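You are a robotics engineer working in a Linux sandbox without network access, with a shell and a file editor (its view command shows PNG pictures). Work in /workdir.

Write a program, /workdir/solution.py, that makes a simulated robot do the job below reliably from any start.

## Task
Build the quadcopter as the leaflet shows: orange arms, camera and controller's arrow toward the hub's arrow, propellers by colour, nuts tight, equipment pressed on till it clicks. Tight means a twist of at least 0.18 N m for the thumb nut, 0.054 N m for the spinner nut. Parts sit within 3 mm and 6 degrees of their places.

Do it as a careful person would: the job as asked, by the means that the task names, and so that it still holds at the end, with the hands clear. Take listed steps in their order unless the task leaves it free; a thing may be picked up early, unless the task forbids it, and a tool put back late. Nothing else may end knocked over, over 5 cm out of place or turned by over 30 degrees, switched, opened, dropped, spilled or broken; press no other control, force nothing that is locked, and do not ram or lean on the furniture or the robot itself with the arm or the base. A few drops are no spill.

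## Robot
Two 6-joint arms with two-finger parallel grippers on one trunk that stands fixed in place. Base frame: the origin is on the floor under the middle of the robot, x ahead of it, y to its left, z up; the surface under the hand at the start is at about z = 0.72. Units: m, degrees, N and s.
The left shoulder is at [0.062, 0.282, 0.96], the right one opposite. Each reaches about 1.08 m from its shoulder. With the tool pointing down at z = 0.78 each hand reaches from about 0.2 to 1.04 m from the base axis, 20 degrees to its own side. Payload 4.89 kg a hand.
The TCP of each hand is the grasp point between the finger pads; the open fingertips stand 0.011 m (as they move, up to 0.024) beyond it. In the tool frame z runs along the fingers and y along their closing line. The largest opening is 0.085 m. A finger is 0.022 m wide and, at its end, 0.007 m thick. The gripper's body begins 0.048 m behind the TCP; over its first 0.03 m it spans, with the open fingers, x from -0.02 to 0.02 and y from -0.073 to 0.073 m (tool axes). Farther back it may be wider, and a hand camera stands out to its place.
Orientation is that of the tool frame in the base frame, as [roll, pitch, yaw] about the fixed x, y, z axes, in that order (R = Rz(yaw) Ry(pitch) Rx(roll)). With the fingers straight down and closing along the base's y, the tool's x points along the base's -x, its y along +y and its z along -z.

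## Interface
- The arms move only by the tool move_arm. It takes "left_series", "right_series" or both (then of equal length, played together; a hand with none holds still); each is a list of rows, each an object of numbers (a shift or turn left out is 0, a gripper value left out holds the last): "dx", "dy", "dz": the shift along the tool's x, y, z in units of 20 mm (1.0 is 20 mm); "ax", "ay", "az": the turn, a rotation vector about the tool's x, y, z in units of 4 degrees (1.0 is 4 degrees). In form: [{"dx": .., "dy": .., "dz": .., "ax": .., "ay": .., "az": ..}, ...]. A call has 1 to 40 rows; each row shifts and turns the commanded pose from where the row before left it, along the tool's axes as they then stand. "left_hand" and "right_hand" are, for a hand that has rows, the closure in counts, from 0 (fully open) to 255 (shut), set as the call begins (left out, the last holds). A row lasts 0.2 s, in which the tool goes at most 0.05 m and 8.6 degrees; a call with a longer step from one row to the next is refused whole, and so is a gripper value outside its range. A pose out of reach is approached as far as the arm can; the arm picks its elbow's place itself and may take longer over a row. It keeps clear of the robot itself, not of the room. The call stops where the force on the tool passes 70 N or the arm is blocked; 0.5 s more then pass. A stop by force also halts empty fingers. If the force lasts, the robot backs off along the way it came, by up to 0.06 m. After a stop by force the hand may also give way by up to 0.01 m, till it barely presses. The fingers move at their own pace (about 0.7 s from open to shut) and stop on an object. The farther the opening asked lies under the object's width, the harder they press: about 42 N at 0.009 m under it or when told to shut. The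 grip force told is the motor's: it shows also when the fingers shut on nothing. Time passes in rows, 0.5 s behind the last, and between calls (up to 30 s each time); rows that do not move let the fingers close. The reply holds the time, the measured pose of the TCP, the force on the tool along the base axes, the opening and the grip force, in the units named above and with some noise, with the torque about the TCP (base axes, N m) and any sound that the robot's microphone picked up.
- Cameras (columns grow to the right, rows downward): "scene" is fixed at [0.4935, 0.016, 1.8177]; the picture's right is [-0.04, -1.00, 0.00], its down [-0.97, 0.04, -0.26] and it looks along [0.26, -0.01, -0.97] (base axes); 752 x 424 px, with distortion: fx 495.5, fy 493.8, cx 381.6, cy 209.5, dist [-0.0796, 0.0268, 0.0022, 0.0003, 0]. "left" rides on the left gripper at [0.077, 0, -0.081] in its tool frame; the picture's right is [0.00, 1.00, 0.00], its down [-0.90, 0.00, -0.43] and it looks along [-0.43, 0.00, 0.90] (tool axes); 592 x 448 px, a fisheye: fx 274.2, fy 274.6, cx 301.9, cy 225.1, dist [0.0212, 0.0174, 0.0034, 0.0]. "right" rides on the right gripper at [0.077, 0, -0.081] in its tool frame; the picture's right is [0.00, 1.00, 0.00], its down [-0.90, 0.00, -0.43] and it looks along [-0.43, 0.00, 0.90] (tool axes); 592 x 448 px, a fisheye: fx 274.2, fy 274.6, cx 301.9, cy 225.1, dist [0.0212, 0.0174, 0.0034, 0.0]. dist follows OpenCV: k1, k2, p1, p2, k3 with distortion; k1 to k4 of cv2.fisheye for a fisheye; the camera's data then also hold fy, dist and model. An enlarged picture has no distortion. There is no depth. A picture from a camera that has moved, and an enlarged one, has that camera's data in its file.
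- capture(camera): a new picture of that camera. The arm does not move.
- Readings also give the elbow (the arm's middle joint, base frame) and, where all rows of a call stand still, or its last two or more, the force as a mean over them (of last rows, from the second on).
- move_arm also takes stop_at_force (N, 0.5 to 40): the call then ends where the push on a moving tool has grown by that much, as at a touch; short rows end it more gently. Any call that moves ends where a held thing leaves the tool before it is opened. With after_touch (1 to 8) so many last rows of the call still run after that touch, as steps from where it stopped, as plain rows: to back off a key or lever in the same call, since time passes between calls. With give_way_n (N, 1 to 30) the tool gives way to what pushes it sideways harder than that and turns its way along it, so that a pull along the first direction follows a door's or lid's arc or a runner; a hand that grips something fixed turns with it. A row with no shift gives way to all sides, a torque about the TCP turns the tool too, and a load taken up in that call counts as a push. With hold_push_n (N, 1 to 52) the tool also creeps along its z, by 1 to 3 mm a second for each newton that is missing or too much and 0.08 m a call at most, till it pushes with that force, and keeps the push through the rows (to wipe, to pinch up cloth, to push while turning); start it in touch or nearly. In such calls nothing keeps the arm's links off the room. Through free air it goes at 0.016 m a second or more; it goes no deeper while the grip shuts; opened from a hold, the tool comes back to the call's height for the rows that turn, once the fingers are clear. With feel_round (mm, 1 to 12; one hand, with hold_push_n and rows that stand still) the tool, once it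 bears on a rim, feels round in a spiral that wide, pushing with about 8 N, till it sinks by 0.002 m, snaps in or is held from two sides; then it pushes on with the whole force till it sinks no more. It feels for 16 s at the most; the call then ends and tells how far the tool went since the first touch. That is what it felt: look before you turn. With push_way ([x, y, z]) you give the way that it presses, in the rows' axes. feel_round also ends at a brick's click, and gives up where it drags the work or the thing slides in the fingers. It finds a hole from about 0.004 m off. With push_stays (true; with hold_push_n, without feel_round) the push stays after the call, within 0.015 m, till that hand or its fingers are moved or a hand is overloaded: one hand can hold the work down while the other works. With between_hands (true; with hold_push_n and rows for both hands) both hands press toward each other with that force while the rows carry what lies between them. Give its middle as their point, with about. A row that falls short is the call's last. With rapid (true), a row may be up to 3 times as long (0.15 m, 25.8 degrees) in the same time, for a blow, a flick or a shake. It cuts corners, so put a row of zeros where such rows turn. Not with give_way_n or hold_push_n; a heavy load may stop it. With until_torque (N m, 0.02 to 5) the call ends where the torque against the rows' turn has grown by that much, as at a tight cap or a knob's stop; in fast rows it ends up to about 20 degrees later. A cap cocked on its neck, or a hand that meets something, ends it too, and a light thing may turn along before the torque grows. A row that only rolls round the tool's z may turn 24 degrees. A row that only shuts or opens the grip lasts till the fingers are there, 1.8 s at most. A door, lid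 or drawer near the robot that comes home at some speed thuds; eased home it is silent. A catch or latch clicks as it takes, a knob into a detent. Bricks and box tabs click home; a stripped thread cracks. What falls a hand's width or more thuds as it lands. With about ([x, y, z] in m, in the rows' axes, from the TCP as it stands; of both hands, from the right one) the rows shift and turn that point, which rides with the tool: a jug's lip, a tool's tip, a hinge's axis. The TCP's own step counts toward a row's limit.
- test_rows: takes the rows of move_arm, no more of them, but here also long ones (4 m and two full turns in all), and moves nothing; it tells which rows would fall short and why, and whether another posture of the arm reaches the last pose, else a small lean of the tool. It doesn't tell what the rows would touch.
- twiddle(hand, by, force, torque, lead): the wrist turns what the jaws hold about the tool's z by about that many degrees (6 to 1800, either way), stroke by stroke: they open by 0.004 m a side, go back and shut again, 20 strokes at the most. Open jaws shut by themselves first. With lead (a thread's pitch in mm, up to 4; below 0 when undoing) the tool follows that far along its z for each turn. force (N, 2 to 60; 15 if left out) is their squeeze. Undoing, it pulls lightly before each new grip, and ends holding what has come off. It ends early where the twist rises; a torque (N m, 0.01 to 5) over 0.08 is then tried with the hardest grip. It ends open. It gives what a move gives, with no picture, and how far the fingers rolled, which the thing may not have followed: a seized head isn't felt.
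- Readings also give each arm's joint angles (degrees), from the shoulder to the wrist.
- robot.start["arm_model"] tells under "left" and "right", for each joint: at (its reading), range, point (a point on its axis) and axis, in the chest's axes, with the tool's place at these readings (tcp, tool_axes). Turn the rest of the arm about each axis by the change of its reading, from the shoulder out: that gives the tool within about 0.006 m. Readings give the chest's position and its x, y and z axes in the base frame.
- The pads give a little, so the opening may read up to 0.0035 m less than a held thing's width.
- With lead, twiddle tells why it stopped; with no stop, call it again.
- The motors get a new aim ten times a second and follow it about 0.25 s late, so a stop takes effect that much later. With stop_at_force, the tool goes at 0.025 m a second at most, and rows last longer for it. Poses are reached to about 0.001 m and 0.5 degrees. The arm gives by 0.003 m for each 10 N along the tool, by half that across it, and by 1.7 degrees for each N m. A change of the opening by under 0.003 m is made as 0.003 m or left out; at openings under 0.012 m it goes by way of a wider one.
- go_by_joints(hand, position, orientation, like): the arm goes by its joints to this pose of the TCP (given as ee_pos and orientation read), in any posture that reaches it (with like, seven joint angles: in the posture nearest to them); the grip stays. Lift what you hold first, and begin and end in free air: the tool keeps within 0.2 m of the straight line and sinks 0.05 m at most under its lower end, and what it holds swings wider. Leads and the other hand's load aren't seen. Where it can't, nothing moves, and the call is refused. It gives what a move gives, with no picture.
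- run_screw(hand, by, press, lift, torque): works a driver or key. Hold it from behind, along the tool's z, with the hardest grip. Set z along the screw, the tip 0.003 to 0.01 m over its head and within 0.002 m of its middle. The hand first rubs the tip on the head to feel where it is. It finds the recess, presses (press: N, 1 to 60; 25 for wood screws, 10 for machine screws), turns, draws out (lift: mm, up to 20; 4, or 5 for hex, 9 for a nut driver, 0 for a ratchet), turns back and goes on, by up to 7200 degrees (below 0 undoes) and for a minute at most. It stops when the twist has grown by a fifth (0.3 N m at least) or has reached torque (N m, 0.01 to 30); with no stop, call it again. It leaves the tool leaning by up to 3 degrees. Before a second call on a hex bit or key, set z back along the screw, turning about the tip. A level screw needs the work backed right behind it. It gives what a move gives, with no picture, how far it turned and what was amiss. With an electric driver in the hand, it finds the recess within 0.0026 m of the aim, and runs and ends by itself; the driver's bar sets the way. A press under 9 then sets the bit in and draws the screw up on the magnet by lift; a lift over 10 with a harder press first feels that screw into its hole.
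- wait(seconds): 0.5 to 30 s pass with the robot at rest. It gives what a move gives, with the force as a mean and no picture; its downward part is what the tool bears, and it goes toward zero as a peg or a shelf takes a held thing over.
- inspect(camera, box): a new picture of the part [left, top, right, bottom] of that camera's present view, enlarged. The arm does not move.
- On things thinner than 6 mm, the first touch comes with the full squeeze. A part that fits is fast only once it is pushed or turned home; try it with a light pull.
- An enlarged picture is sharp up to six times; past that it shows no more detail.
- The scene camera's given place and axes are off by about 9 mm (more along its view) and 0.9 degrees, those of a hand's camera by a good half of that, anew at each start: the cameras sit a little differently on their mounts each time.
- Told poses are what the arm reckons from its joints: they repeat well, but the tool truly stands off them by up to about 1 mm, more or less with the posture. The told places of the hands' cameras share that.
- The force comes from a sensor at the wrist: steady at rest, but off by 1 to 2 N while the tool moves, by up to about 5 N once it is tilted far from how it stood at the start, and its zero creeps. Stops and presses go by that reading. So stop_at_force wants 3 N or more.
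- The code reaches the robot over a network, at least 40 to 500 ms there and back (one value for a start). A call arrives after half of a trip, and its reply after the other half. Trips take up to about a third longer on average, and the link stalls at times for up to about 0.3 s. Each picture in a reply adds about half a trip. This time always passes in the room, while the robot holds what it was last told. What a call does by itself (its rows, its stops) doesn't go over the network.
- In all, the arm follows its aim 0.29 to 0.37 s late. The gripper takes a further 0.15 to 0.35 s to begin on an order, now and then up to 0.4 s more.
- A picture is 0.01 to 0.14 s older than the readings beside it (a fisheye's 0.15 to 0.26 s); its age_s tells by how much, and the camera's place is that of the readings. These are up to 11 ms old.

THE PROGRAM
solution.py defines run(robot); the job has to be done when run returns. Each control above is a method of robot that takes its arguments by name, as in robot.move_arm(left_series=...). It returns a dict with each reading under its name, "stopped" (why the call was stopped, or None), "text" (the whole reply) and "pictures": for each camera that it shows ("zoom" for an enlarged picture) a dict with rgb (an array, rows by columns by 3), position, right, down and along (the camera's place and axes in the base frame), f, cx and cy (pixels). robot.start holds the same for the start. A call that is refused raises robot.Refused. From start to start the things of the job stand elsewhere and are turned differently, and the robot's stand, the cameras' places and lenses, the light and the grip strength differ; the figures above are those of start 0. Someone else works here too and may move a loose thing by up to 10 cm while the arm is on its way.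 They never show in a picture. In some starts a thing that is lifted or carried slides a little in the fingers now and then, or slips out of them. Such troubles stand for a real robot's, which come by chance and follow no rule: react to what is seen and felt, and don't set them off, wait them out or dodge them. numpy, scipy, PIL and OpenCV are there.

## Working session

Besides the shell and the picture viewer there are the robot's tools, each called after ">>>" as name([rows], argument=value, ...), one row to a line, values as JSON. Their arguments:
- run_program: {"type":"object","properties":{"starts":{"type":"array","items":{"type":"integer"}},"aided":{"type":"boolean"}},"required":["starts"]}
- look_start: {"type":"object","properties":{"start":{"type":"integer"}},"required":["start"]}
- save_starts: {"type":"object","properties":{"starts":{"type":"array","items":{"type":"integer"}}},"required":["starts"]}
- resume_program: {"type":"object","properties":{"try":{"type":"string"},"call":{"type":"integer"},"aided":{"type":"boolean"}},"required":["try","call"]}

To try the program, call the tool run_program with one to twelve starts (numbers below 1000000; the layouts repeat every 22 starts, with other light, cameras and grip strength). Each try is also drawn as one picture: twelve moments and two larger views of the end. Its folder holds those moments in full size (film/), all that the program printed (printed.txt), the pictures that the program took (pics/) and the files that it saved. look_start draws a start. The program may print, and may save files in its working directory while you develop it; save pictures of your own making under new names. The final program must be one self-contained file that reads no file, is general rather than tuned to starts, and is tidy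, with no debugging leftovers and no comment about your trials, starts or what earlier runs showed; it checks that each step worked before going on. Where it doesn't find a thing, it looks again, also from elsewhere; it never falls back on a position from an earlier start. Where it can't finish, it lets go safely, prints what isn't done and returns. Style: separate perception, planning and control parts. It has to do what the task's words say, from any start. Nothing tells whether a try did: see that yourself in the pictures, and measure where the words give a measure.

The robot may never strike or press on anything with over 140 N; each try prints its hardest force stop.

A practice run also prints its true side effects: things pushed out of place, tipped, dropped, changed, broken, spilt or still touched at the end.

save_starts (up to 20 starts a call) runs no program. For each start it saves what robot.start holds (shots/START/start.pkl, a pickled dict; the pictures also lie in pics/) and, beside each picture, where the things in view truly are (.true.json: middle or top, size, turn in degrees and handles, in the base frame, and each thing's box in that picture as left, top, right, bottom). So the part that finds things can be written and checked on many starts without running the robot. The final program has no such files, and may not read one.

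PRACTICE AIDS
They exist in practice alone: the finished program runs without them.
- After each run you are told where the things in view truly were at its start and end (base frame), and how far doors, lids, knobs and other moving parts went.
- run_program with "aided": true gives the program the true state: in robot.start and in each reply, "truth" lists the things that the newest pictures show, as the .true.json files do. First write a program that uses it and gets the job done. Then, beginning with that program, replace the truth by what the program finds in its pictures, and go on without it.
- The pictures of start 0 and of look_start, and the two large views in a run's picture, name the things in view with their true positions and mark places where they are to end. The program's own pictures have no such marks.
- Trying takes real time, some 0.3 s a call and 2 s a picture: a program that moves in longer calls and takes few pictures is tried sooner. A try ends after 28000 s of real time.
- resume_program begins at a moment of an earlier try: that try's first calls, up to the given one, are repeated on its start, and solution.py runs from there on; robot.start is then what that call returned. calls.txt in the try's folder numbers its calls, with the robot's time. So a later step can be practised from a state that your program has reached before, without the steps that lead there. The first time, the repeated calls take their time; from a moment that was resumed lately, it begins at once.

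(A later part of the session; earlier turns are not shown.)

```bash
cd /workdir; cat src/b_parts.py src/bb_kinds.py
```

```text
def hub_shape():
    corners = [(i * a, j * b) for a, b in ((55.43, 22.96), (22.96, 55.43)) for i in (-1, 1) for j in (-1, 1)]
    solids = [prism(corners, 15, 19, 'dark'), prism(mirrored([(33.9, 11.2), (52.2, 0)]), 18.9, 19.2, 'orange'),
              lathe([(2.92, 19), (2.92, 35.4), (1.85, 38)], 'brass', 0, 36), lathe([(30, 0), (30, 15)], 'black'),
              lathe([(2.9, 19), (2.9, 30.2)], 'black'), lathe([(2.9, 30.2), (2.9, 45.5), (2, 47)], 'steel')]
    for r, i, j in itertools.product((28, 46), (-0.7071, 0.7071), (-0.7071, 0.7071)):
        solids += [lathe([(2.46, 19), (2.46, 26.1), (1.31, 28.2)], 'black', i * r, j * r),
                   lathe([(1.31, 28), (1.31, 28.23)], 'steel', i * r, j * r)]
    return Shape(solids)


def arm_shape(colour):
    rings = [(7, 0, 4.2, 'black'), (14, 19, 29, colour), (12.9, 29, 31.8, 'steel'), (12.9, 31.8, 41.9, 'black'),
             (12.9, 41.9, 47.4, 'steel'), (8, 47.4, 50.1, 'steel')]
    return Shape([prism(mirrored([(-10, 7), (-8, 9), (97, 9)]), 19, 29, colour), hole(2.82, 29), hole(2.82, 29, 18),
                  lathe([(6.6, 4.2), (8.7, 19)], colour, 97), hole(11.1, 47.4, 97),
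                  lathe([(2.5, 50.1), (2.5, 69.5), (1.47, 71)], 'steel', 97)]
                 + [lathe([(r, low), (r, high)], c, 97) for r, low, high, c in rings]
                 + [block(39, 85, y - 1, y + 1, 29, 29.8, c) for y, c in ((2, 'yellow'), (0, 'black'), (-2, 'red'))])


def deck_shape():
    solids = [prism(mirrored([(98, 18), (92, 24), (-88, 24), (-112, 12)]), 0, 4.1, 'grey'),
              prism(mirrored([(48, 24), (22, 48), (-22, 48), (-48, 24)]), 0, 4.1, 'grey'),
              hole(3.25, 4.1), hole(3.25, 4.1, 0, 36), lathe([(2.9, 4.1), (2.9, 14), (1.8, 16)], 'dark', -98)]
    for x, a, b, wall in ((44, 14.6, 14.6, 4), (81, 9.6, 11.6, 3), (-52.5, 28.6, 15.6, 3)):
        for s in (-1, 1):
            solids += [block(x - a - wall, x + a + wall, s * b, s * (b + wall), 4.1, 7.1, 'dark'),
                       block(x + s * a, x + s * (a + wall), -b, b, 4.1, 7.1, 'dark')]
    return Shape(solids)


def thumb_nut_shape():
    return Shape([lathe([(13, 0), (13, 12), (12.2, 12.8)], 'brass'), hole(3.28, 12.8)])


def case(a, b, height, colour):
    """A box with bevelled top and bottom, by its half length, half width and height."""
    return stack([(a - 0.8, b - 0.8, 0), (a, b, 0.8), (a, b, height - 1), (a - 1, b - 1, height)], colour)


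def camera_shape():
    lens = lathe([(6.9, 9), (6.9, 19), (6.2, 19.75)], 'black').moved(shift(0, 0, 13 * MM) @ turn(Y, 90))
    return Shape([case(9.05, 11.05, 21.8, 'red'), lens])


def battery_shape():
    return Shape([case(28.05, 15.05, 21.8, 'yellow'), stack([(7.3, 15.25, 14), (7.3, 15.25, 22)], 'dark')])


def controller_shape():
    return Shape([case(14, 14, 14.6, 'purple'), prism(mirrored([(1.95, 6.1), (11.2, 0)]), 14.5, 14.95, 'white')])


def canopy_shape():
    return Shape([stack([(42.6, 21.9, 0), (42.6, 21.9, 19.7), (33.4, 13, 28)], 'blue'),
                  stack([(27, 3.5, 27.9), (27, 3.5, 28.2)], 'white')])


def mast_shape():
    return Shape([lathe([(10.3, 0), (10.3, 13.75)], 'black'), lathe([(3.9, 13.75), (3.9, 39.8)], 'black'),
                  lathe([(15.5, 39.8), (15.5, 48.7), (13, 51.9)], 'white')])


def propeller_shape(colour, twist):
    solids = [lathe([(7.4, 0), (7.4, 10.9)], colour), hole(2.75, 10.9)]
    widths = ((7, 4.4), (17, 7.85), (30, 9.26), (47, 7.87), (58, 5.2), (63.5, 1.6))
    for s in (-1, 1):
        solids.append(Solid([(s * r * MM, s * j * w * MM, (z + j * w * twist) * MM)
                             for r, w in widths for j in (-1, 1) for z in (5.3, 6.3)], colour))
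    return Shape(solids)


def spinner_shape():
    return Shape([lathe([(8.4, 0), (9, 0.8), (9, 11.5)], 'chrome'), lathe([(8.5, 11.5), (8.5, 11.9)], 'black'),
                  lathe([(9, 11.9), (7, 17.7), (3, 21.8)], 'chrome'), lathe([(2.7, -0.03), (2.7, 0.2)], 'black')])


LEAFLET = Shape([stack([(98, 212, 0), (3, 212, 285)], 'white', 98)])
PAD_WIDTH, WIDEST = 22 * MM, 85 * MM
CAMERA_MOUNT = pose(np.array([[0, 1, 0], [-0.9028, 0, -0.4301], [-0.4301, 0, 0.9028]]).T, (0.077, 0, -0.0813))


def tip_reach(opening):
    """How far the fingertips stand beyond the TCP."""
    openings, reaches = (0, 11, 21, 32, 40, 52, 68, 85), (23.9, 24.3, 24.1, 23.4, 22.5, 20.4, 16.7, 10.9)
    return MM * np.interp(opening / MM, openings, reaches)


@functools.lru_cache(None)
def finger_shape(millimetres):
    """Both fingers and the palm at an opening, in the tool frame."""
    y, tip = millimetres / 2, tip_reach(millimetres * MM) / MM
    links = ((14, y + 1, tip - 38), (14, y + 14, tip - 36), (14, y + 31, tip - 46), (19, y + 1, tip - 50),
             (19, 13, -85), (19, max(y + 33, 56), -95))
    solids = [block(-18, 18, -30, 30, -112, -50, 'black')]
    for s in (-1, 1):
        solids += [block(-11, 11, s * y, s * (y + 7.5), tip - 37.5, tip, 'steel'),
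                   block(-7.5, 7.5, s * (y + 7), s * (y + 13), tip - 40, tip - 6, 'black'),
                   Solid([(i * a * MM, s * b * MM, z * MM) for i in (-1, 1) for a, b, z in links], 'black')]
    return Shape(solids)


def wrist_solids():
    return [lathe([(38, -180), (38, -108)], 'black', facets=8), block(-57, -30, -20, 20, -133, -94, 'black'),
            block(36, 106, -16, 16, -126, -84, 'black'), lathe([(45, -242), (45, -180)], 'black', facets=8)]


# ======================================================================================
# The job: kinds of parts, how each is taken, and the leaflet's steps
# ======================================================================================

TABLE = 0.72
ROUND = range(0, 360, 15)


@dataclasses.dataclass
class Pinch:
    """A line on a part that the pads close on.  The frame's z runs along it and its y across the jaws.

    aside: how far from the pads' middles it may lie.
    """
    frame: np.ndarray
    half: float
    width: float
    seat_depths: tuple = ()
    rank: float = 2.0
    aside: float = 6 * MM


def pinches(width, low, high, bearings=(0, 180), x=0.0, tips=(), rank=0.0, aside=6.0):
    """Pinches on an upright line; the hand's camera lies toward the bearing.

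    tips: the heights of the fingertips at which the part can be put on, best first.  rank: a cost for taking it there.
    """
    middle = (low + high) / 2
    return [Pinch(shift(x * MM, 0, middle * MM) @ turn(Z, b), (high - low) / 2 * MM, width * MM,
                  tuple((middle - tip) * MM for tip in tips), rank, aside * MM) for b in bearings]


def end_pinches(height, half):
    """Pinches from a part's underside to its top."""
    return [Pinch(shift(0, 0, height / 2 * MM) @ turn(Y, b) @ turn(X, 90), half * MM, height * MM) for b in (0, 180)]


@dataclasses.dataclass
class Thread:
    """travel: from the first touch to the seat.  torque: what it is tightened with."""
    pitch: float
    travel: float
    torque: float


@dataclasses.dataclass(eq=False)
class Kind:
    """A kind of part.

    fold: how many turns about z look alike (0: round).  hover: the gap over the seat for aiming.
    focus: the radius of what is looked at for that.  lean: how far the hand may lean as it puts the part on.
    propped: poses on the wooden rests.
    """
    name: str
    shape: Shape
    fold: int
    pinches: list
    hover: float
    focus: float = 30 * MM
    lean: float = 0.0
    snaps: bool = False
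    thread: Thread = None
    propped: tuple = ()

    def rests(self):
        """The ways it can lie on the table, each centred on the origin; the most upright comes first."""
        points = self.shape.points
        planes = ConvexHull(points - self.shape.centroid).equations
        downs, heights = planes[:, :3], -planes[:, 3]
        cosines = downs @ downs.T
        margins = ((heights - cosines * heights[:, None] + 1e-6) / np.sqrt(np.maximum(1 - cosines ** 2, 1e-12))).min(1)
        stable = margins > (MM if self.fold else 0)
        stable &= (heights < 1.8 * heights.min() + 2 * MM) | (downs[:, 2] < -0.97)
        kept = []
        for down in downs[stable][np.argsort(heights[stable])]:
            down = down if self.fold else np.array([length(down[:2]), 0, down[2]])
            twins = [carry(turn(Z, 360 * k / max(self.fold, 1)), down) for k in range(max(self.fold, 1))]
            if all(angle_between(twin, other) > 15 for twin in twins for other in kept):
                kept.append(down)
        turns = [swing(down, -Z) for down in sorted(kept, key=lambda down: down[2])]
        return [shift(*-carry(R, self.shape.middle)[:2], -carry(R, points)[:, 2].min()) @ R for R in turns]

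    @property
    def touch(self):
        """How far over its seat it comes to rest before it is pressed or turned home."""
        return self.thread.travel if self.thread else 0.8 * MM if self.snaps else 0.0

    def twins(self):
        return [turn(Z, a) for a in (np.arange(self.fold) * 360 / self.fold if self.fold else ROUND)]


def arm_kind(name, colour):
    beam = [pinch for rank, x in enumerate((62, 68, 52))
            for pinch in pinches(18, 19, 29, (180,), x, (14, 18, 22), rank) + pinches(18, 19, 29, (0,), x, rank=rank)]
    return Kind(name, arm_shape(colour), 1, beam + pinches(25.8, 33, 47, ROUND, 97, rank=3), 13 * MM, 50 * MM,
                lean=30, propped=(shift(-50.5 * MM, 0, 0),))


def deck_kind():
    holds = pinches(5.8, 6, 14, ROUND[::2], -98, rank=5, aside=0)
    for x, inward, rank in ((-64, 0, 0), (64, 180, 0), (-76, 0, 1), (78, 180, 1)):
        holds += pinches(48, 0, 4.1, (inward,), x, (-1, 0.4, 1.4), rank, aside=10.5)
        holds += pinches(48, 0, 4.1, (inward + 180,), x, rank=rank, aside=10.5)
    on_holder = (shift(7 * MM, 0, 12 * MM),) + tuple(shift(7 * MM, 0, 11 * MM) @ turn(Y, a) for a in (-6, 6))
    return Kind('top deck', deck_shape(), 1, holds, 22 * MM, 80 * MM, lean=40, propped=on_holder)


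def propeller_kind(colour, twist):
    return Kind(f'{colour} propeller', propeller_shape(colour, twist), 2, pinches(14.8, 0, 10.9, tips=(1.5,)), 24 * MM)


HUB = Kind('hub', hub_shape(), 1, pinches(5.8, 31, 45, ROUND, tips=(30, 34)), 10 * MM, 65 * MM, lean=30)
ORANGE_ARM, BLACK_ARM, DECK = arm_kind('orange arm', 'orange'), arm_kind('black arm', 'dark'), deck_kind()
THUMB_NUT = Kind('thumb nut', thumb_nut_shape(), 0, pinches(25.5, 0, 12, ROUND, tips=(5,)) + end_pinches(12.8, 10),
                 16 * MM, thread=Thread(1.0 * MM, 5.7 * MM, 0.25))
CAMERA = Kind('camera', camera_shape(), 1, pinches(22, 0, 20, tips=(6,)) + pinches(28.8, 7, 18, (90, 270), 5.4)
              + end_pinches(21.8, 8), 7 * MM, snaps=True)
BATTERY = Kind('battery', battery_shape(), 2, pinches(30, 0, 20, tips=(6,)) + pinches(56, 0, 20, (90, 270))
               + end_pinches(21.8, 13), 7 * MM, 40 * MM, snaps=True)
CONTROLLER = Kind('controller', controller_shape(), 1, pinches(28, 0, 13, tips=(4.5,)) + pinches(28, 0, 13, (90, 270))
                  + end_pinches(14.8, 12), 7 * MM, snaps=True)
CANOPY = Kind('canopy', canopy_shape(), 2, pinches(43.8, 0, 20, tips=(5,)), 20 * MM, 55 * MM, snaps=True)
MAST = Kind('mast', mast_shape(), 0, pinches(31, 39.8, 48.7, ROUND, tips=(38,)) + pinches(20.6, 0, 13.7, ROUND, rank=2)
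            + end_pinches(51.9, 9), 15 * MM, snaps=True)
GREEN_PROPELLER, WHITE_PROPELLER = propeller_kind('green', -0.3), propeller_kind('white', 0.3)
SPINNER = Kind('spinner nut', spinner_shape(), 0, pinches(18, 0, 11, ROUND, tips=(2,)) + end_pinches(21.8, 3),
               12 * MM, thread=Thread(0.8 * MM, 4.85 * MM, 0.11))


@dataclasses.dataclass(eq=False)
class Step:
    """One part's place in the frame of the part that carries it; number is the leaflet's."""
    number: int
    kind: Kind
    carrier: 'Step' = None
    seat: np.ndarray = dataclasses.field(default_factory=pose)

    @property
    def on_hub(self):
        return self.carrier.on_hub @ self.seat if self.carrier else self.seat


def leaflet_steps():
    hub = Step(1, HUB)
    arms = [Step(2, ORANGE_ARM if abs(a) < 90 else BLACK_ARM, hub, turn(Z, a) @ shift(28 * MM, 0, 0))
            for a in (45, -135, -45, 135)]
    deck = Step(3, DECK, hub, shift(0, 0, 29 * MM))
    on_deck = [Step(number, kind, deck, shift(x * MM, 0, 4.1 * MM)) for number, kind, x in (
        (4, THUMB_NUT, 0), (5, CAMERA, 81), (5, BATTERY, -52.5), (5, CONTROLLER, 44), (6, CANOPY, 23), (7, MAST, -98))]
    propellers = [Step(8, kind, arm, shift(97 * MM, 0, 51.1 * MM) @ turn(Z, 90))
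                  for arm, kind in zip(arms, 2 * [GREEN_PROPELLER] + 2 * [WHITE_PROPELLER])]
    spinners = [Step(9, SPINNER, arm, shift(97 * MM, 0, 62 * MM)) for arm in arms]
    return [hub, *arms, deck, *on_deck, *propellers, *spinners]


STEPS = leaflet_steps()
```

```bash
cd /workdir; cat src/dd_bench.py src/g_hand.py; cat dev/harness.py dev/t5.py dev/t10.py
```

```text
# ======================================================================================
# Perception: what is known of the bench
# ======================================================================================

SEEN, ALIKE, CLEAR, WELL_ALIKE = 0.17, 0.14, 0.2, 0.3


@dataclasses.dataclass(eq=False)
class Thing:
    """One part.

    step is set once it is built in.  examined: its pose comes from close pictures, or it was felt to be fast.
    astray: it lies on or against other things.  gap: how far over its seat a nut stands; 0 once it is tight.
    """
    kind: Kind
    pose: np.ndarray
    step: Step = None
    examined: bool = False
    astray: bool = False
    gap: float = 0.0

    @property
    def body(self):
        return self.kind.shape, self.pose

    @property
    def middle(self):
        return carry(self.pose, self.kind.shape.middle)


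def joined(things):
    """Some things as one shape, in the frame of the first."""
    if len(things) == 1:
        return things[0].kind.shape
    into_first = inverse(things[0].pose)
    return Shape([solid.moved(into_first @ thing.pose) for thing in things for solid in thing.kind.shape.solids])


class Bench:
    """The table, the leaflet, the wooden rests and the parts.  built lists the parts of the build, the hub first."""

    def __init__(self):
        self.table = self.leaflet = self.leftovers = None
        self.built, self.loose, self.mistaken = [], [], []

    def part(self, step):
        return next((thing for thing in self.built if thing.step is step), None)

    def bodies(self, *without):
        return [(LEAFLET, self.leaflet)] + [thing.body for thing in self.built + self.loose if thing not in without]

    def build_in(self, thing, step):
        self.loose.remove(thing)
        self.built.append(thing)
        self.mistaken, thing.step = [], step

    def take_out(self, thing):
        self.built.remove(thing)
        self.loose.append(thing)
        thing.step, thing.gap = None, 0.0

    def take_stock(self, views):
        """Finds everything anew in pictures of the whole table.  Tells whether the leaflet and the build were found."""
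        chart = Chart(views)
        leaflet = find_leaflet(chart)
        if leaflet is None:
            return False
        chart.cover(LEAFLET, leaflet)
        if self.built and not self.find_build(chart):
            return False
        self.loose, self.table, self.leaflet = [], chart.table, leaflet
        kinds = [step.kind for step in STEPS if not self.part(step)]
        kinds.sort(key=lambda kind: -len(kind.shape.from_above(np.eye(4), CELL)[0]))
        unclear = [kind for kind in kinds if not self.find_clear(chart, kind)]
        for kind in unclear:
            self.find_unclear(chart, kind)
        self.leftovers = chart.leftovers()
        for thing in self.loose:
            if thing.kind is DECK and thing.middle[2] > TABLE + 14 * MM:
                self.leftovers = np.maximum(self.leftovers, footprint(*thing.body) * 0.1 * MM)
        return True

    def shunned(self, kind):
        return [place for other, place in self.mistaken if other is kind]

    def add(self, chart, thing):
        chart.cover(*thing.body)
        self.loose.append(thing)

    def find_clear(self, chart, kind):
        """Adds a part of a kind if the chart clearly shows one on the table.  Tells whether it does."""
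        T, fit = find(chart, kind, self.shunned(kind))
        if fit > CLEAR:
            self.add(chart, Thing(kind, T))
        return fit > CLEAR

    def find_unclear(self, chart, kind):
        """Adds the best match for a kind that is left on the table, or a better one round the build or on its seat."""
        shunned = self.shunned(kind)
        T, fit = find(chart, kind, shunned)
        if T is None:
            self.mistaken = [(other, place) for other, place in self.mistaken if other is not kind]
        if self.built and fit < CLEAR:
            step, middle = STEPS[len(self.built)], self.built[0].middle
            seat = shift(0, 0, kind.touch) @ self.part(step.carrier).pose @ step.seat
            untried = step.kind is kind and all(length(place[:2] - seat[:2, 3]) > 15 * MM for place in shunned)
            views = nearest_views(chart.views, middle, 4)
            free, free_fit = locate(views, kind, middle, 0.19, chart.covered, [seat] if untried else [])
            if free_fit > max(fit, ALIKE):
                return self.add(chart, Thing(kind, free, astray=True))
        if T is not None:
            self.add(chart, Thing(kind, T))

    def study(self, views, thing):
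        """Finds how a loose part lies from close pictures; a part that is not there is struck off."""
        kind, others = thing.kind, self.bodies(thing)
        T, likes = identify(views, kind, thing.pose, others)
        if likes.min() < WELL_ALIKE or thing.astray:
            free, fit = locate(views, kind, thing.middle, kind.shape.radius + 15 * MM, others, [thing.pose])
            if fit > 1.5 * ALIKE:
                T, likes = max((T, likes), identify(views, kind, free, others), key=lambda found: found[1].mean())
                if fit > 1.3 * likes.mean():
                    return self.learn(thing, free, astray=True)
        if likes.min() > ALIKE or likes.mean() > WELL_ALIKE:
            return self.learn(thing, T, astray=False)
        self.loose.remove(thing)
        self.mistaken.append((kind, thing.middle))

    def learn(self, thing, T, astray):
        """Notes a part's exact pose.  The wood that the deck rests on is no higher than its underside."""
        thing.pose, thing.examined, thing.astray = T, True, astray
        if thing.kind is DECK and tilt_of(T) < 30:
            near = grown(footprint(*thing.body), 22 * MM)
            under = T[2, 3] - TABLE - (cell_points(near)[:, :2] - T[:2, 3]) @ T[:2, 2] / T[2, 2]
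            self.leftovers[near] = np.minimum(self.leftovers[near], np.maximum(under - 0.5 * MM, 0.1 * MM))

    def find_build(self, chart):
        """Looks for the build where it was, else all over the table.  Tells whether it was found."""
        shape, T = joined(self.built), self.built[0].pose
        slack = (3 * MM, 3 * MM, 0.4 * MM, 0.1, 0.1, 3)

        def follow(P):
            for reach in (12 * MM, 5 * MM):
                views = nearest_views(chart.views, P[:3, 3])
                P, fit = track(views, shape, P, slack, chart.covered, reach, reach / (2 * MM))
            return P, fit

        found, fit = follow(T)
        if fit < 2 * SEEN:
            places = sorted(guesses(chart, Kind('build', shape, 1, [], 0), ()), key=lambda guess: -guess[0])
            tries = [follow(P) for _, P in places if tilt_of(P) < 5]
            found, fit = max(tries + [(found, fit)], key=lambda found: found[1])
        if fit > 2 * SEEN:
            self.correct(self.built, found @ inverse(T))
            chart.cover(shape, found)
        return fit > 2 * SEEN

    @staticmethod
    def correct(things, motion):
        for thing in things:
            thing.pose = motion @ thing.pose

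    def sight_anchors(self, views, step, covers, reach):
        """Corrects the build's pose by the parts that show where a step's seat is.  Tells whether they are there.

        covers: bodies that may hide them.  The deck hides its carrier, so for it the arms stand in.
        """
        earlier = [thing for thing in self.built if thing.step is not step]
        anchors = earlier if step.kind is DECK else [self.part(step.carrier)]
        T, on_arm = anchors[0].pose, anchors[0].kind in (ORANGE_ARM, BLACK_ARM)
        others = covers + [thing.body for thing in earlier if thing not in anchors]
        slack = (2 * MM, 2 * MM, 0.4 * MM, 0.1, 0.1, 2)
        found, fit = track(views, joined(anchors), T, slack, others, reach, reach / (2 * MM))
        if fit > SEEN:
            riders = [thing for thing in self.built if not on_arm or step.carrier in (thing.step, thing.step.carrier)]
            self.correct(riders, found @ inverse(T))
        return fit > SEEN

    def sits(self, views, thing):
        """Tells whether pictures show a built-in part on its seat, and corrects its pose."""
        kind, step, others = thing.kind, thing.step, self.bodies(thing)
        seats = self.part(step.carrier).pose @ shift(0, 0, thing.gap) @ step.seat @ np.array(kind.twins())
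        seat = min(seats, key=lambda seat: angle_between(seat[:3, 0], thing.pose[:3, 0]))
        spins = step.carrier.kind in (ORANGE_ARM, BLACK_ARM)
        if spins:
            seat = hunt(views, kind.shape, seat, shifted(seat, 0, 1, yaws=range(-90, 90, 2)), others, MM)[0]
        T, fit = track(views, kind.shape, seat, (2 * MM, 2 * MM, 0.4 * MM, 0.4, 0.4, 4), others, 3 * MM, 6)
        if fit > SEEN and is_near(T, seat, 2.5 * MM, 5 if kind.fold and not spins else 180):
            thing.pose = T
            return True
        return False


# ======================================================================================
# Control: one hand with its camera
# ======================================================================================

HIGH = TABLE + 0.16
BRISK, GENTLE = 45 * MM, 15 * MM


class Setback(Exception):
    """Something did not go as planned.  lost: what is known of the bench no longer holds."""

    def __init__(self, what, lost=False):
        super().__init__(what)
        self.lost = lost


@dataclasses.dataclass
class Hold:
    """A held thing, its pose in the tool frame, and its width between the pads."""
    thing: Thing
    pose: np.ndarray
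    width: float


class Hand:
    def __init__(self, robot, side):
        self.robot, self.side, self.linkage = robot, side, Linkage(robot.start, side)
        self.home = shift(0.45, 0.42 if side == 'left' else -0.42, 1.0) @ DOWN
        self.lens = View(robot.start['pictures'][side], np.eye(4), np.eye(4))
        self.mount, self.hold = CAMERA_MOUNT, None
        self.read(robot.start)

    def read(self, reply):
        def value(name):
            return np.array(reply[f'{self.side}_{name}'], float)

        self.pose = pose(Rotation.from_euler('xyz', value('orientation'), degrees=True).as_matrix(), value('ee_pos'))
        self.force, self.joints = value('ft_force'), np.delete(value('joint angles'), 2)
        self.opening, self.stopped, self.text = float(value('width')), reply['stopped'], reply['text']

    def told(self, name):
        """What the last reply's text says under a name."""
        return ' '.join(line.partition(':')[2] for line in self.text.splitlines() if line.startswith(name))

    def play(self, rows, opening=None, **options):
        if opening is not None and not self.hold:
            options[f'{self.side}_hand'] = int(np.clip(round(255 * (1 - opening / WIDEST)), 0, 255))
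        for k in range(0, len(rows), 40):
            self.read(self.robot.move_arm(**{f'{self.side}_series': rows[k:k + 40]}, **options))
            if self.hold and self.opening < 0.45 * self.hold.width:
                name, self.hold = self.hold.thing.kind.name, None
                raise Setback(f'the {name} slipped out of the fingers', lost=True)
            if self.stopped:
                break

    def rows(self, goals, step):
        """Rows that lead in straight legs from the present pose through the goals."""
        rows, at = [], self.pose
        for goal in goals:
            gap = inverse(at) @ goal
            count = int(np.ceil(max(length(gap[:3, 3]) / step, length(rotation_vector(gap)) / 8, 1e-6)))
            poses = [between(at, goal, k / count) for k in range(count + 1)]
            for A, B in zip(poses, poses[1:]):
                values = np.r_[(inverse(A) @ B)[:3, 3] / 0.02, rotation_vector(inverse(A) @ B) / 4]
                rows.append(dict(zip(('dx', 'dy', 'dz', 'ax', 'ay', 'az'), map(float, values))))
            at = goal
        return rows + [{}] * 2

    def is_at(self, goal):
        return is_near(self.pose, goal, 4 * MM, 3)

    def move(self, *goals, step=BRISK, opening=None):
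        self.play(self.rows(goals, step), opening)
        if not self.stopped and not self.is_at(goals[-1]) and is_near(self.pose, goals[-1], 15 * MM, 30):
            self.play(self.rows(goals[-1:], 5 * MM))
        if self.stopped or not self.is_at(goals[-1]):
            raise Setback(f'the {self.side} hand did not get where it should', lost=bool(self.stopped))

    def follow(self, path, opening=None):
        """Runs along a path of close poses: in long rows where it is straight, in short ones at its ends.

        A round part is carried gently: if it slipped out at speed, it would roll off the table.
        """
        kept, step = [self.pose], GENTLE if self.hold and not self.hold.thing.kind.fold else BRISK
        for k, (T, following) in enumerate(zip(path, path[1:])):
            gap = inverse(kept[-1]) @ following
            bend = angle_between(T[:3, 3] - kept[-1][:3, 3], following[:3, 3] - T[:3, 3])
            too_long = length(gap[:3, 3]) > BRISK or length(rotation_vector(gap)) > 8
            if not 1 < k < len(path) - 4 or bend > 10 or too_long:
                kept.append(T)
        self.move(*kept[1:], path[-1], step=step, opening=opening)

    def feel(self, goal, step=2 * MM, force=5):
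        """Moves toward a pose until it touches something.  Gives how far short of it the hand stopped."""
        self.play(self.rows([goal], step), stop_at_force=force)
        return length(self.pose[:3, 3] - goal[:3, 3])

    def lower(self, goal):
        """Goes down onto a pose and a little beyond, until it touches.  Gives the height over the pose."""
        self.feel(shift(0, 0, -4 * MM) @ goal)
        return self.pose[2, 3] - goal[2, 3]

    def press(self, limit):
        """Pushes along the fingers till a click is heard or a force is reached, then eases off.  Tells of the click."""
        start, rest, pushed, clicked = self.pose, self.force, 0.0, False
        while not clicked and (rest - self.force) @ start[:3, 2] < limit and pushed < (limit / 2 + 3) * MM:
            self.play([dict(dz=MM / 0.02), {}, {}])
            pushed += MM
            clicked = any(sound in self.told('heard') for sound in ('snap', 'click'))
        self.play([dict(dz=((inverse(start) @ self.pose)[2, 3] - pushed) / 0.02), {}])
        return clicked

    def twiddle(self, turns, thread):
        """Turns what is between the jaws by some turns, or until it is tight.  Gives how many it has made."""
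        self.read(self.robot.twiddle(hand=self.side, by=360 * turns, force=15, torque=thread.torque,
                                     lead=float(np.sign(turns) * thread.pitch / MM)))
        return abs(float(self.told('fingers rolled') or 0)) / 360

    def set_fingers(self, opening):
        self.play([{}] * 4, opening)

    def release(self):
        width, self.hold = self.hold.width, None
        self.set_fingers(width + RELEASE_OPENING)

    def back_off(self):
        self.move(backed(self.pose, 20 * MM), backed(self.pose, LOOK_BACK), step=GENTLE)

    def retreat(self):
        """Goes up and clear of the bench, without relying on what is known of it."""
        if self.pose[2, 3] < HIGH - 5 * MM:
            self.set_fingers(self.opening + RELEASE_OPENING)
            out = self.pose if self.hold else backed(self.pose, 25 * MM)
            self.play(self.rows([out, shift(0, 0, HIGH - out[2, 3]) @ out], GENTLE))

    @property
    def body(self):
        return finger_shape(round(self.opening / MM)), self.pose

    def view(self, reply):
        return View(next(iter(reply['pictures'].values())), self.pose, self.mount, [self.body])

    def look_round(self):
        return self.view(self.robot.capture(camera=self.side))

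    def look_at(self, centres, radius):
        """An enlarged picture that holds balls of a radius round some points."""
        centres = carry(inverse(self.pose @ self.mount), np.reshape(centres, (-1, 3)))
        pixels = self.lens.project(np.vstack([centres + radius * way for way in (X, -X, Y, -Y)]))
        middle = np.clip((pixels.min(0) + pixels.max(0)) / 2, 60, self.lens.size - 60)
        half = np.clip(np.ptp(pixels, axis=0).max() / 2, 30, 190)
        box = np.r_[np.maximum(middle - half, 0), np.minimum(middle + half, self.lens.size)]
        return self.view(self.robot.inspect(camera=self.side, box=[int(edge) for edge in box]))
"""dev wrapper: logs to log.txt, dumps overlays to dump/, saves state per step, resumes"""
import core
from core import *
import traceback
NAMES={'hub':'quadcopter hub','orange arm':'motor arm','black arm':'motor arm','top deck':'top deck','green propeller':'small propeller','white propeller':'small propeller','thumb nut':'thumb nut','controller':'flight controller','battery':'small battery','camera':'nose camera','canopy':'snap canopy','mast':'compass mast','spinner nut':'spinner nut'}
KN={s.kind.name:s.kind for s in STEPS}; BY={id(k.shape):k for k in KN.values()}
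class G: quiet=False; t=0; truth=[]; n=0; calls=0; robot=None; last={}; keep=False
def log(*a):
    with open('log.txt','a') as f: print('%4d %4.0f'%(G.calls,G.t),*a,file=f)
def f1(v,k=1): return '['+' '.join('%.1f'%(x*k) for x in v)+']'
class Spy:
    def __init__(s,r): s.r=r; s.start=r.start; s.Refused=r.Refused
    def __getattr__(s,name):
        def call(**k):
            rep=getattr(s.r,name)(**k); G.t=rep.get('time',G.t); G.calls=getattr(s.r,'_n',G.calls+2)-1
            if rep.get('pictures'): G.truth=rep.get('truth') or []; G.last=next(iter(rep['pictures'].values()))
            snd=[l for l in rep['text'].split('\n') if l.startswith('heard')]
            if snd: log('   ',name,snd)
            if rep['stopped'] and 'changed by as much' not in rep['stopped']: log('   STOPPED',name,rep['stopped'][:200])
            return rep
        return call
def vs_truth(kind,T):
    if kind is None: return ''
    m=carry(T,kind.shape.middle); tr=[t for t in G.truth if t['name']==NAMES[kind.name]]
    if not tr: return 'tr -'
    t=min(tr,key=lambda t:length(m-t['centre'])); dy=wrap(bearing(T[:3,0])-t['yaw']+(0 if 'arm' in t['name'] or 'prop' in t['name'] else 90),360/kind.fold) if kind.fold else 0
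    return 'tr %s y%.0f t%.0f/%d'%(f1(m-t['centre'],1000),dy,tilt_of(T),t['tilt'])
def dump(tag,views,shape,T,others):
    os.makedirs('dump',exist_ok=True); G.n+=1
    for k,v in enumerate(views): cv2.imwrite(f'dump/{G.n:03d}{"abcdef"[k]}_{tag}.jpg',draw(v,shape,T,others),[cv2.IMWRITE_JPEG_QUALITY,88])
    return G.n
def keep(name,obj):
    os.makedirs('keep',exist_ok=True); pickle.dump(obj,open(f'keep/{name}.pkl','wb'))
def slim(v): return dict(rgb=cv2.imencode('.png',v.rgb)[1],f=v.f,centre=v.centre,fisheye=v.fisheye,tool=v.tool,camera=v.camera,opening=G.opening)
def wrap_fn(name):
    def deco(w): f=getattr(core,name); setattr(core,name,lambda *a,**k: w(f,*a,**k))
    return deco
def wrap_m(cls,name):
    def deco(w): f=getattr(cls,name); setattr(cls,name,lambda *a,**k: w(f,*a,**k))
    return deco
@wrap_fn('track')
def _(f,views,shape,T,slack,others,*a,**k):
    P,q=f(views,shape,T,slack,others,*a,**k)
    if G.quiet: return P,q
    who=sys._getframe(2).f_code.co_name; kind=BY.get(id(shape)); name=(kind.name if kind else 'build').replace(' ','')
    F=np.eye(3); d=(carry(P,shape.middle)-carry(T,shape.middle))@F; r=rotation_vector(P@inverse(T))@F
    log('  ',who,name,'#%d'%dump(who+'_'+name,views,shape,P,others),'q%.2f'%q,f1(d,1000),f1(r),vs_truth(kind,P)); return P,q
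@wrap_fn('track_held')
def _(f,view,shape,T,pads,others):
    G.quiet=True; P,q=f(view,shape,T,pads,others); G.quiet=False; kind=BY[id(shape)]; S=inverse(pads)@P@inverse(T)@pads
    log('   held','#%d'%dump('held_'+kind.name.replace(' ',''),[view],shape,P,others),'q%.2f'%q,f1(S[:3,3],1000),f1(rotation_vector(S)),vs_truth(kind,P),'SLID' if S[2,3]>1.2*MM else ''); return P,q
@wrap_fn('locate')
def _(f,views,kind,near,reach,known,hints):
    t=time.process_time(); G.quiet=True; P,q=f(views,kind,near,reach,known,hints); G.quiet=False
    if P is None: log('   locate',kind.name,'nothing'); return P,q
    n=dump('loc_'+kind.name.replace(' ',''),views,kind.shape,P,known)
    keep(f'loc{n:03d}',dict(views=[slim(v) for v in views],kind=kind.name,near=near,reach=reach,P=P,truth=G.truth,others=[(BY[id(s)].name,Q) for s,Q in known if id(s) in BY]))
    log('   locate',kind.name,'#%d'%n,'q%.2f'%q,'at',f1(P[:3,3],1000),vs_truth(kind,P),'cpu%.0f'%(time.process_time()-t)); return P,q
@wrap_fn('plan_steadying')
def _(f,deck,on_nut,*a):
    t=time.process_time(); p=f(deck,on_nut,*a); log('   steady',p and (f1(p[0][:3,3],1000),'lean %.0f'%angle_between((deck@p[0])[:3,2],-Z),'roll %.0f'%rotation_vector(inverse(on_nut)@p[1])[2]),'cpu%.1f'%(time.process_time()-t)); return p
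@wrap_fn('identify')
def _(f,views,kind,T,others):
    t=time.process_time(); P,q=f(views,kind,T,others); n=dump('id_'+kind.name.replace(' ',''),views,kind.shape,P,others)
    keep(f'id{n:03d}',dict(views=[slim(v) for v in views],kind=kind.name,T=T,P=P,truth=G.truth,others=[(BY[id(s)].name,Q) for s,Q in others if id(s) in BY]))
    log('   identify',kind.name,'#%d'%n,'q%.2f'%q.min(),'at',f1(P[:3,3],1000),'moved',f1(carry(P,kind.shape.middle)-carry(T,kind.shape.middle),1000),vs_truth(kind,P),'cpu%.0f'%(time.process_time()-t)); return P,q
@wrap_fn('fit_mount')
def _(f,views,shape,T):
    M,P,q=f(views,shape,T); E=inverse(CAMERA_MOUNT)@M; log('   mount',len(views),f1(E[:3,3],1000),f1(rotation_vector(E)),'q%.2f'%q,vs_truth(HUB,P)); return M,P,q
@wrap_m(Bench,'take_stock')
def _(f,s,views):
    t=time.process_time(); ok=f(s,views); miss=[k.name for k in KN.values() if sum(x.kind is k for x in s.loose+s.built)<sum(x.kind is k for x in STEPS)]
    log('   stock',ok,'missing',miss,'cpu%.0f'%(time.process_time()-t)); G.n+=1; keep(f'stock{G.n:03d}',dict(views=[slim(v) for v in views],built=[(x.kind.name,x.pose) for x in s.built],loose=[(x.kind.name,x.pose) for x in s.loose])); return ok
@wrap_m(Hand,'view')
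def _(f,s,reply): G.opening=s.opening; return f(s,reply)
@wrap_m(Hand,'lower')
def _(f,s,goal):
    e=(s.pose[:3,3]-goal[:3,3]); h=f(s,goal); log('   lower from',f1(e,1000),'to',f1(s.pose[:3,3]-goal[:3,3],1000),'touch' if s.stopped else 'NO TOUCH','F',f1(s.force)); return h
@wrap_m(Hand,'press')
def _(f,s,limit):
    z=s.pose[2,3]; c=f(s,limit); log('   press',limit,c,'sank %.1f'%((z-s.pose[2,3])*1000),'F',f1(s.force)); return c
@wrap_m(Hand,'twiddle')
def _(f,s,*a):
    p=s.pose; d=f(s,*a); log('   twiddle',a[0],'%.0f'%(d*360),f1(s.pose[:3,3]-p[:3,3],1000),'F',f1(s.force),'open %.1f'%(s.opening*1000)); return d
@wrap_m(Hand,'set_fingers')
def _(f,s,o):
    f(s,o)
    if o==0: log('   shut %.1f'%(s.opening*1000),'F',f1(s.force))
@wrap_m(Handler,'take')
def _(f,s,thing,tr):
    tool=tr.tool_for(thing.pose); log('  TAKE',thing.kind.name,tr.side,f1(carry(tr.grip,tip_reach(tr.width)*Z),1000),'lean %.0f/%.0f'%(angle_between(tool[:3,2],-Z),angle_between((tr.goal@tr.grip)[:3,2],-Z)),'skew',tr.skew,'open %.0f'%(tr.opening*1000),'to',f1(tr.goal[:3,3],1000),'t%.0f'%tilt_of(tr.goal))
    h=f(s,thing,tr); return h
@wrap_m(Setback,'__init__')
def _(f,s,what,lost=False): log('SETBACK',what,lost); f(s,what,lost)
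def frame_truth(b):
    H=b.bench.built[0].pose; out=[]
    for t in G.truth:
        if t['name'] in('quadcopter hub','top deck','motor arm') and length(np.array(t['centre'][:2])-H[:2,3])<.1: out.append('%s%.0f'%(t['name'][-4:].strip()[0],wrap(t['yaw']-bearing(b.site[:3,0])+(45 if 'arm' in t['name'] else 0),90)))
    return ' '.join(out)
def save(b,k):
    B=b.bench; th=lambda L:[(t.kind.name,t.pose,None if t.step is None else STEPS.index(t.step),t.examined,t.astray,t.gap) for t in L]
    keep(f'state{k:02d}',dict(table=np.packbits(B.table),leaflet=B.leaflet,left=np.float16(B.leftovers),built=th(B.built),loose=th(B.loose),site=b.site,mounts={s:h.mount for s,h in b.hands.items()},call=G.calls))
def restore(b,path):
    d=pickle.load(open(path,'rb')); B=b.bench; th=lambda L:[Thing(KN[n],T,None if k is None else STEPS[k],*e) for n,T,k,*e in L]
    B.table=np.unpackbits(d['table']).reshape(CELLS)>0; B.leaflet,B.leftovers,B.built,B.loose,b.site=d['leaflet'],np.float32(d['left']),th(d['built']),th(d['loose']),d['site']
    for s,h in b.hands.items(): h.mount=d['mounts'][s]
class Done(Exception): pass
def add_drops(robot,share):
    seed=int(abs(robot.start['left_ee_pos'][0])*1e4+abs(robot.start['right_ee_pos'][2])*1e5)+share[1]; rng=np.random.default_rng(seed); tried=set()
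    @wrap_m(Builder,'seat')
    def _(f,s,hand,step,seat):
        first=step not in tried; tried.add(step); u,d=rng.random(2)
        if not first or u>share[0](step): return f(s,hand,step,seat)
        goal=shift(0,0,step.kind.hover+LIFT)@s.bench.part(step.carrier).pose@seat@inverse(hand.hold.pose)
        path=plan_path(hand.linkage,s.terrain(hand.hold.thing),hand.pose,goal,hand.opening,carry(hand.hold.pose,load_points(step.kind)))
        if path is None: return f(s,hand,step,seat)
        r=np.linalg.norm((path@hand.hold.pose)[:,:2,3]-s.bench.built[0].pose[:2,3],axis=1); inside=np.nonzero(r<max(0.12,r[-1]+0.02))[0]; k=max(inside[int(d*len(inside))],2)
        hand.follow(path[:k]); log('DROP',step.kind.name,'r %.0f'%(r[k-1]*1000),'z %.0f'%(((hand.pose@hand.hold.pose)[2,3]-TABLE)*1000)); w=hand.hold.width; hand.hold=None; hand.set_fingers(w+0.012); G.robot.wait(seconds=1)
        raise Setback('dropped',lost=True)
@wrap_m(Handler,'slide_build')
def _(f,s,stray):
    a=s.bench.built[0].pose[:3,3].copy(); t=time.process_time(); ok=f(s,stray); log('  SLIDE',stray.kind.name,ok,f1(s.bench.built[0].pose[:3,3]-a,1000),'cpu%.0f'%(time.process_time()-t)); return ok
def go(robot,state=None,until=99,only=None,drops=None):
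    G.robot=robot
    if drops: add_drops(robot,drops)
    if state:
        s=int(state.split('_start')[1].split('/')[0]); base=pickle.load(open('/workdir/runs/'+state.split('/')[0]+'/keep/start.pkl','rb'))
        robot.start={**base,**{k:v for k,v in robot.move_arm(left_series=[{}]).items() if k!='pictures'}}
    keep('start',robot.start); G.truth=robot.start.get('truth') or []
    @wrap_m(Builder,'__init__')
    def _(f,s,r):
        f(s,r); G.b=s
        if state: restore(s,'/workdir/runs/%s/keep/state%02d.pkl'%(state.split('/')[0],int(state.split('/')[1]))); s.lost=False
    @wrap_m(Builder,'do')
    def _(f,s,step):
        k=STEPS.index(step)
        if k<len(s.bench.built) and s.bench.built[k].examined and not s.bench.built[k].gap: return
        if k>=until: raise Done
        log('STEP',k,step.kind.name,'cpu %.0f'%time.process_time()); f(s,step); save(s,k); log('DONE',k,frame_truth(s))
    try:
        if only: only(Builder(Spy(robot)))
        else: core.run(Spy(robot))
    except Done: pass
    except Exception: log(traceback.format_exc()); raise
    import resource; log('END cpu %.0f mem %d MB'%(time.process_time(),resource.getrusage(0).ru_maxrss//1024))
"""offline: strays on the table round the build"""
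from p2 import *
import collections
rng=np.random.default_rng(1); st=int(sys.argv[1]); res=collections.Counter()
for trial in range(int(sys.argv[2])):
    k=int(rng.choice([1,3,5,6,7,8,9,10,11,12,15,16,19])); b=setup(st); B=b.bench
    d=pickle.load(open(f'/workdir/runs/021_start{st}/keep/state{k-1:02d}.pkl','rb')); th=lambda L:[Thing(KN[n],T,None if j is None else STEPS[j],*e) for n,T,j,*e in L]
    B.table=np.unpackbits(d['table']).reshape(CELLS)>0; B.leaflet,B.leftovers,B.built,B.loose,b.site=d['leaflet'],np.float32(d['left']),th(d['built']),th(d['loose']),d['site']
    kind=STEPS[k].kind; t=b.choose(kind); J=joined(B.built)
    for _ in range(1000):
        rests=[r for r in kind.rests if tilt_of(r)<120 and (kind not in (CANOPY,DECK,GREEN_PROPELLER,WHITE_PROPELLER) or tilt_of(r)<15)]
        T=shift(*(B.built[0].pose[:2,3]+rng.uniform(-.11,.11,2)),TABLE)@turn(Z,rng.uniform(0,360))@rests[rng.integers(len(rests))]
        if not J.holds(carry(inverse(B.built[0].pose)@T,kind.shape.wire),-MM).any() and not kind.shape.holds(carry(inverse(T)@B.built[0].pose,J.wire),-MM).any(): break
    else: continue
    t.pose=T; n=[]; f=b.slide_build
    def sl(x):
        a=B.built[0].pose[:2,3].copy(); ok=f(x); n.append((B.built[0].pose[:2,3]-a).round(2).tolist() if ok else 'no'); return ok
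    b.slide_build=sl; b.r.w=.018; t0=time.time()
    try: b.do(STEPS[k]); out='ok'
    except Setback as e: out=str(e)
    res[out,bool(n)]+=1; print(k,kind.name,'r%.0f t%.0f'%(1000*length(t.middle[:2]*0+carry(T,kind.shape.middle)[:2]-d['built'][0][1][:2,3]),tilt_of(T)),n,out,'takes',b.n,'%.0fs'%(time.time()-t0),flush=True)
print(res)
from harness import *
class R: 
    Refused=KeyError
r=R(); r.start=pickle.load(open('/workdir/runs/023_start29/keep/start.pkl','rb'))
b=Builder(r); restore(b,'/workdir/runs/023_start29/keep/state07.pkl')
h=b.hands['right']; terrain=b.terrain()
for t in b.bench.loose:
    if t.kind in (SPINNER,BATTERY) and t.middle[1]<-.4:
        print(t.kind.name,t.middle)
        p=t.middle; radius=t.kind.shape.radius+15*MM
        above = np.r_[p[:2], TABLE + terrain.near[cell_of(p)] + 2 * MM]
        tools,c=varied_views(h.linkage,terrain,above,.15+radius/2,h.linkage.solve(h.home)[0][0],2,0)
        for T in tools:
            q,s,l=h.linkage.solve(T); print(T[:3,3],T[:3,2],q); print(l[0])
print(h.linkage.solve(h.home)[2][0])
cells=cell_points(b.bench.table); print(cells.min(0),cells.max(0))
import json
for f in sorted(glob.glob('/workdir/runs/023_start29/pics/*.json')):
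    n=int(os.path.basename(f).split('_')[0])
    if 480<n<600: d=json.load(open(f)); print(os.path.basename(f),d['position'],d['along'])
```

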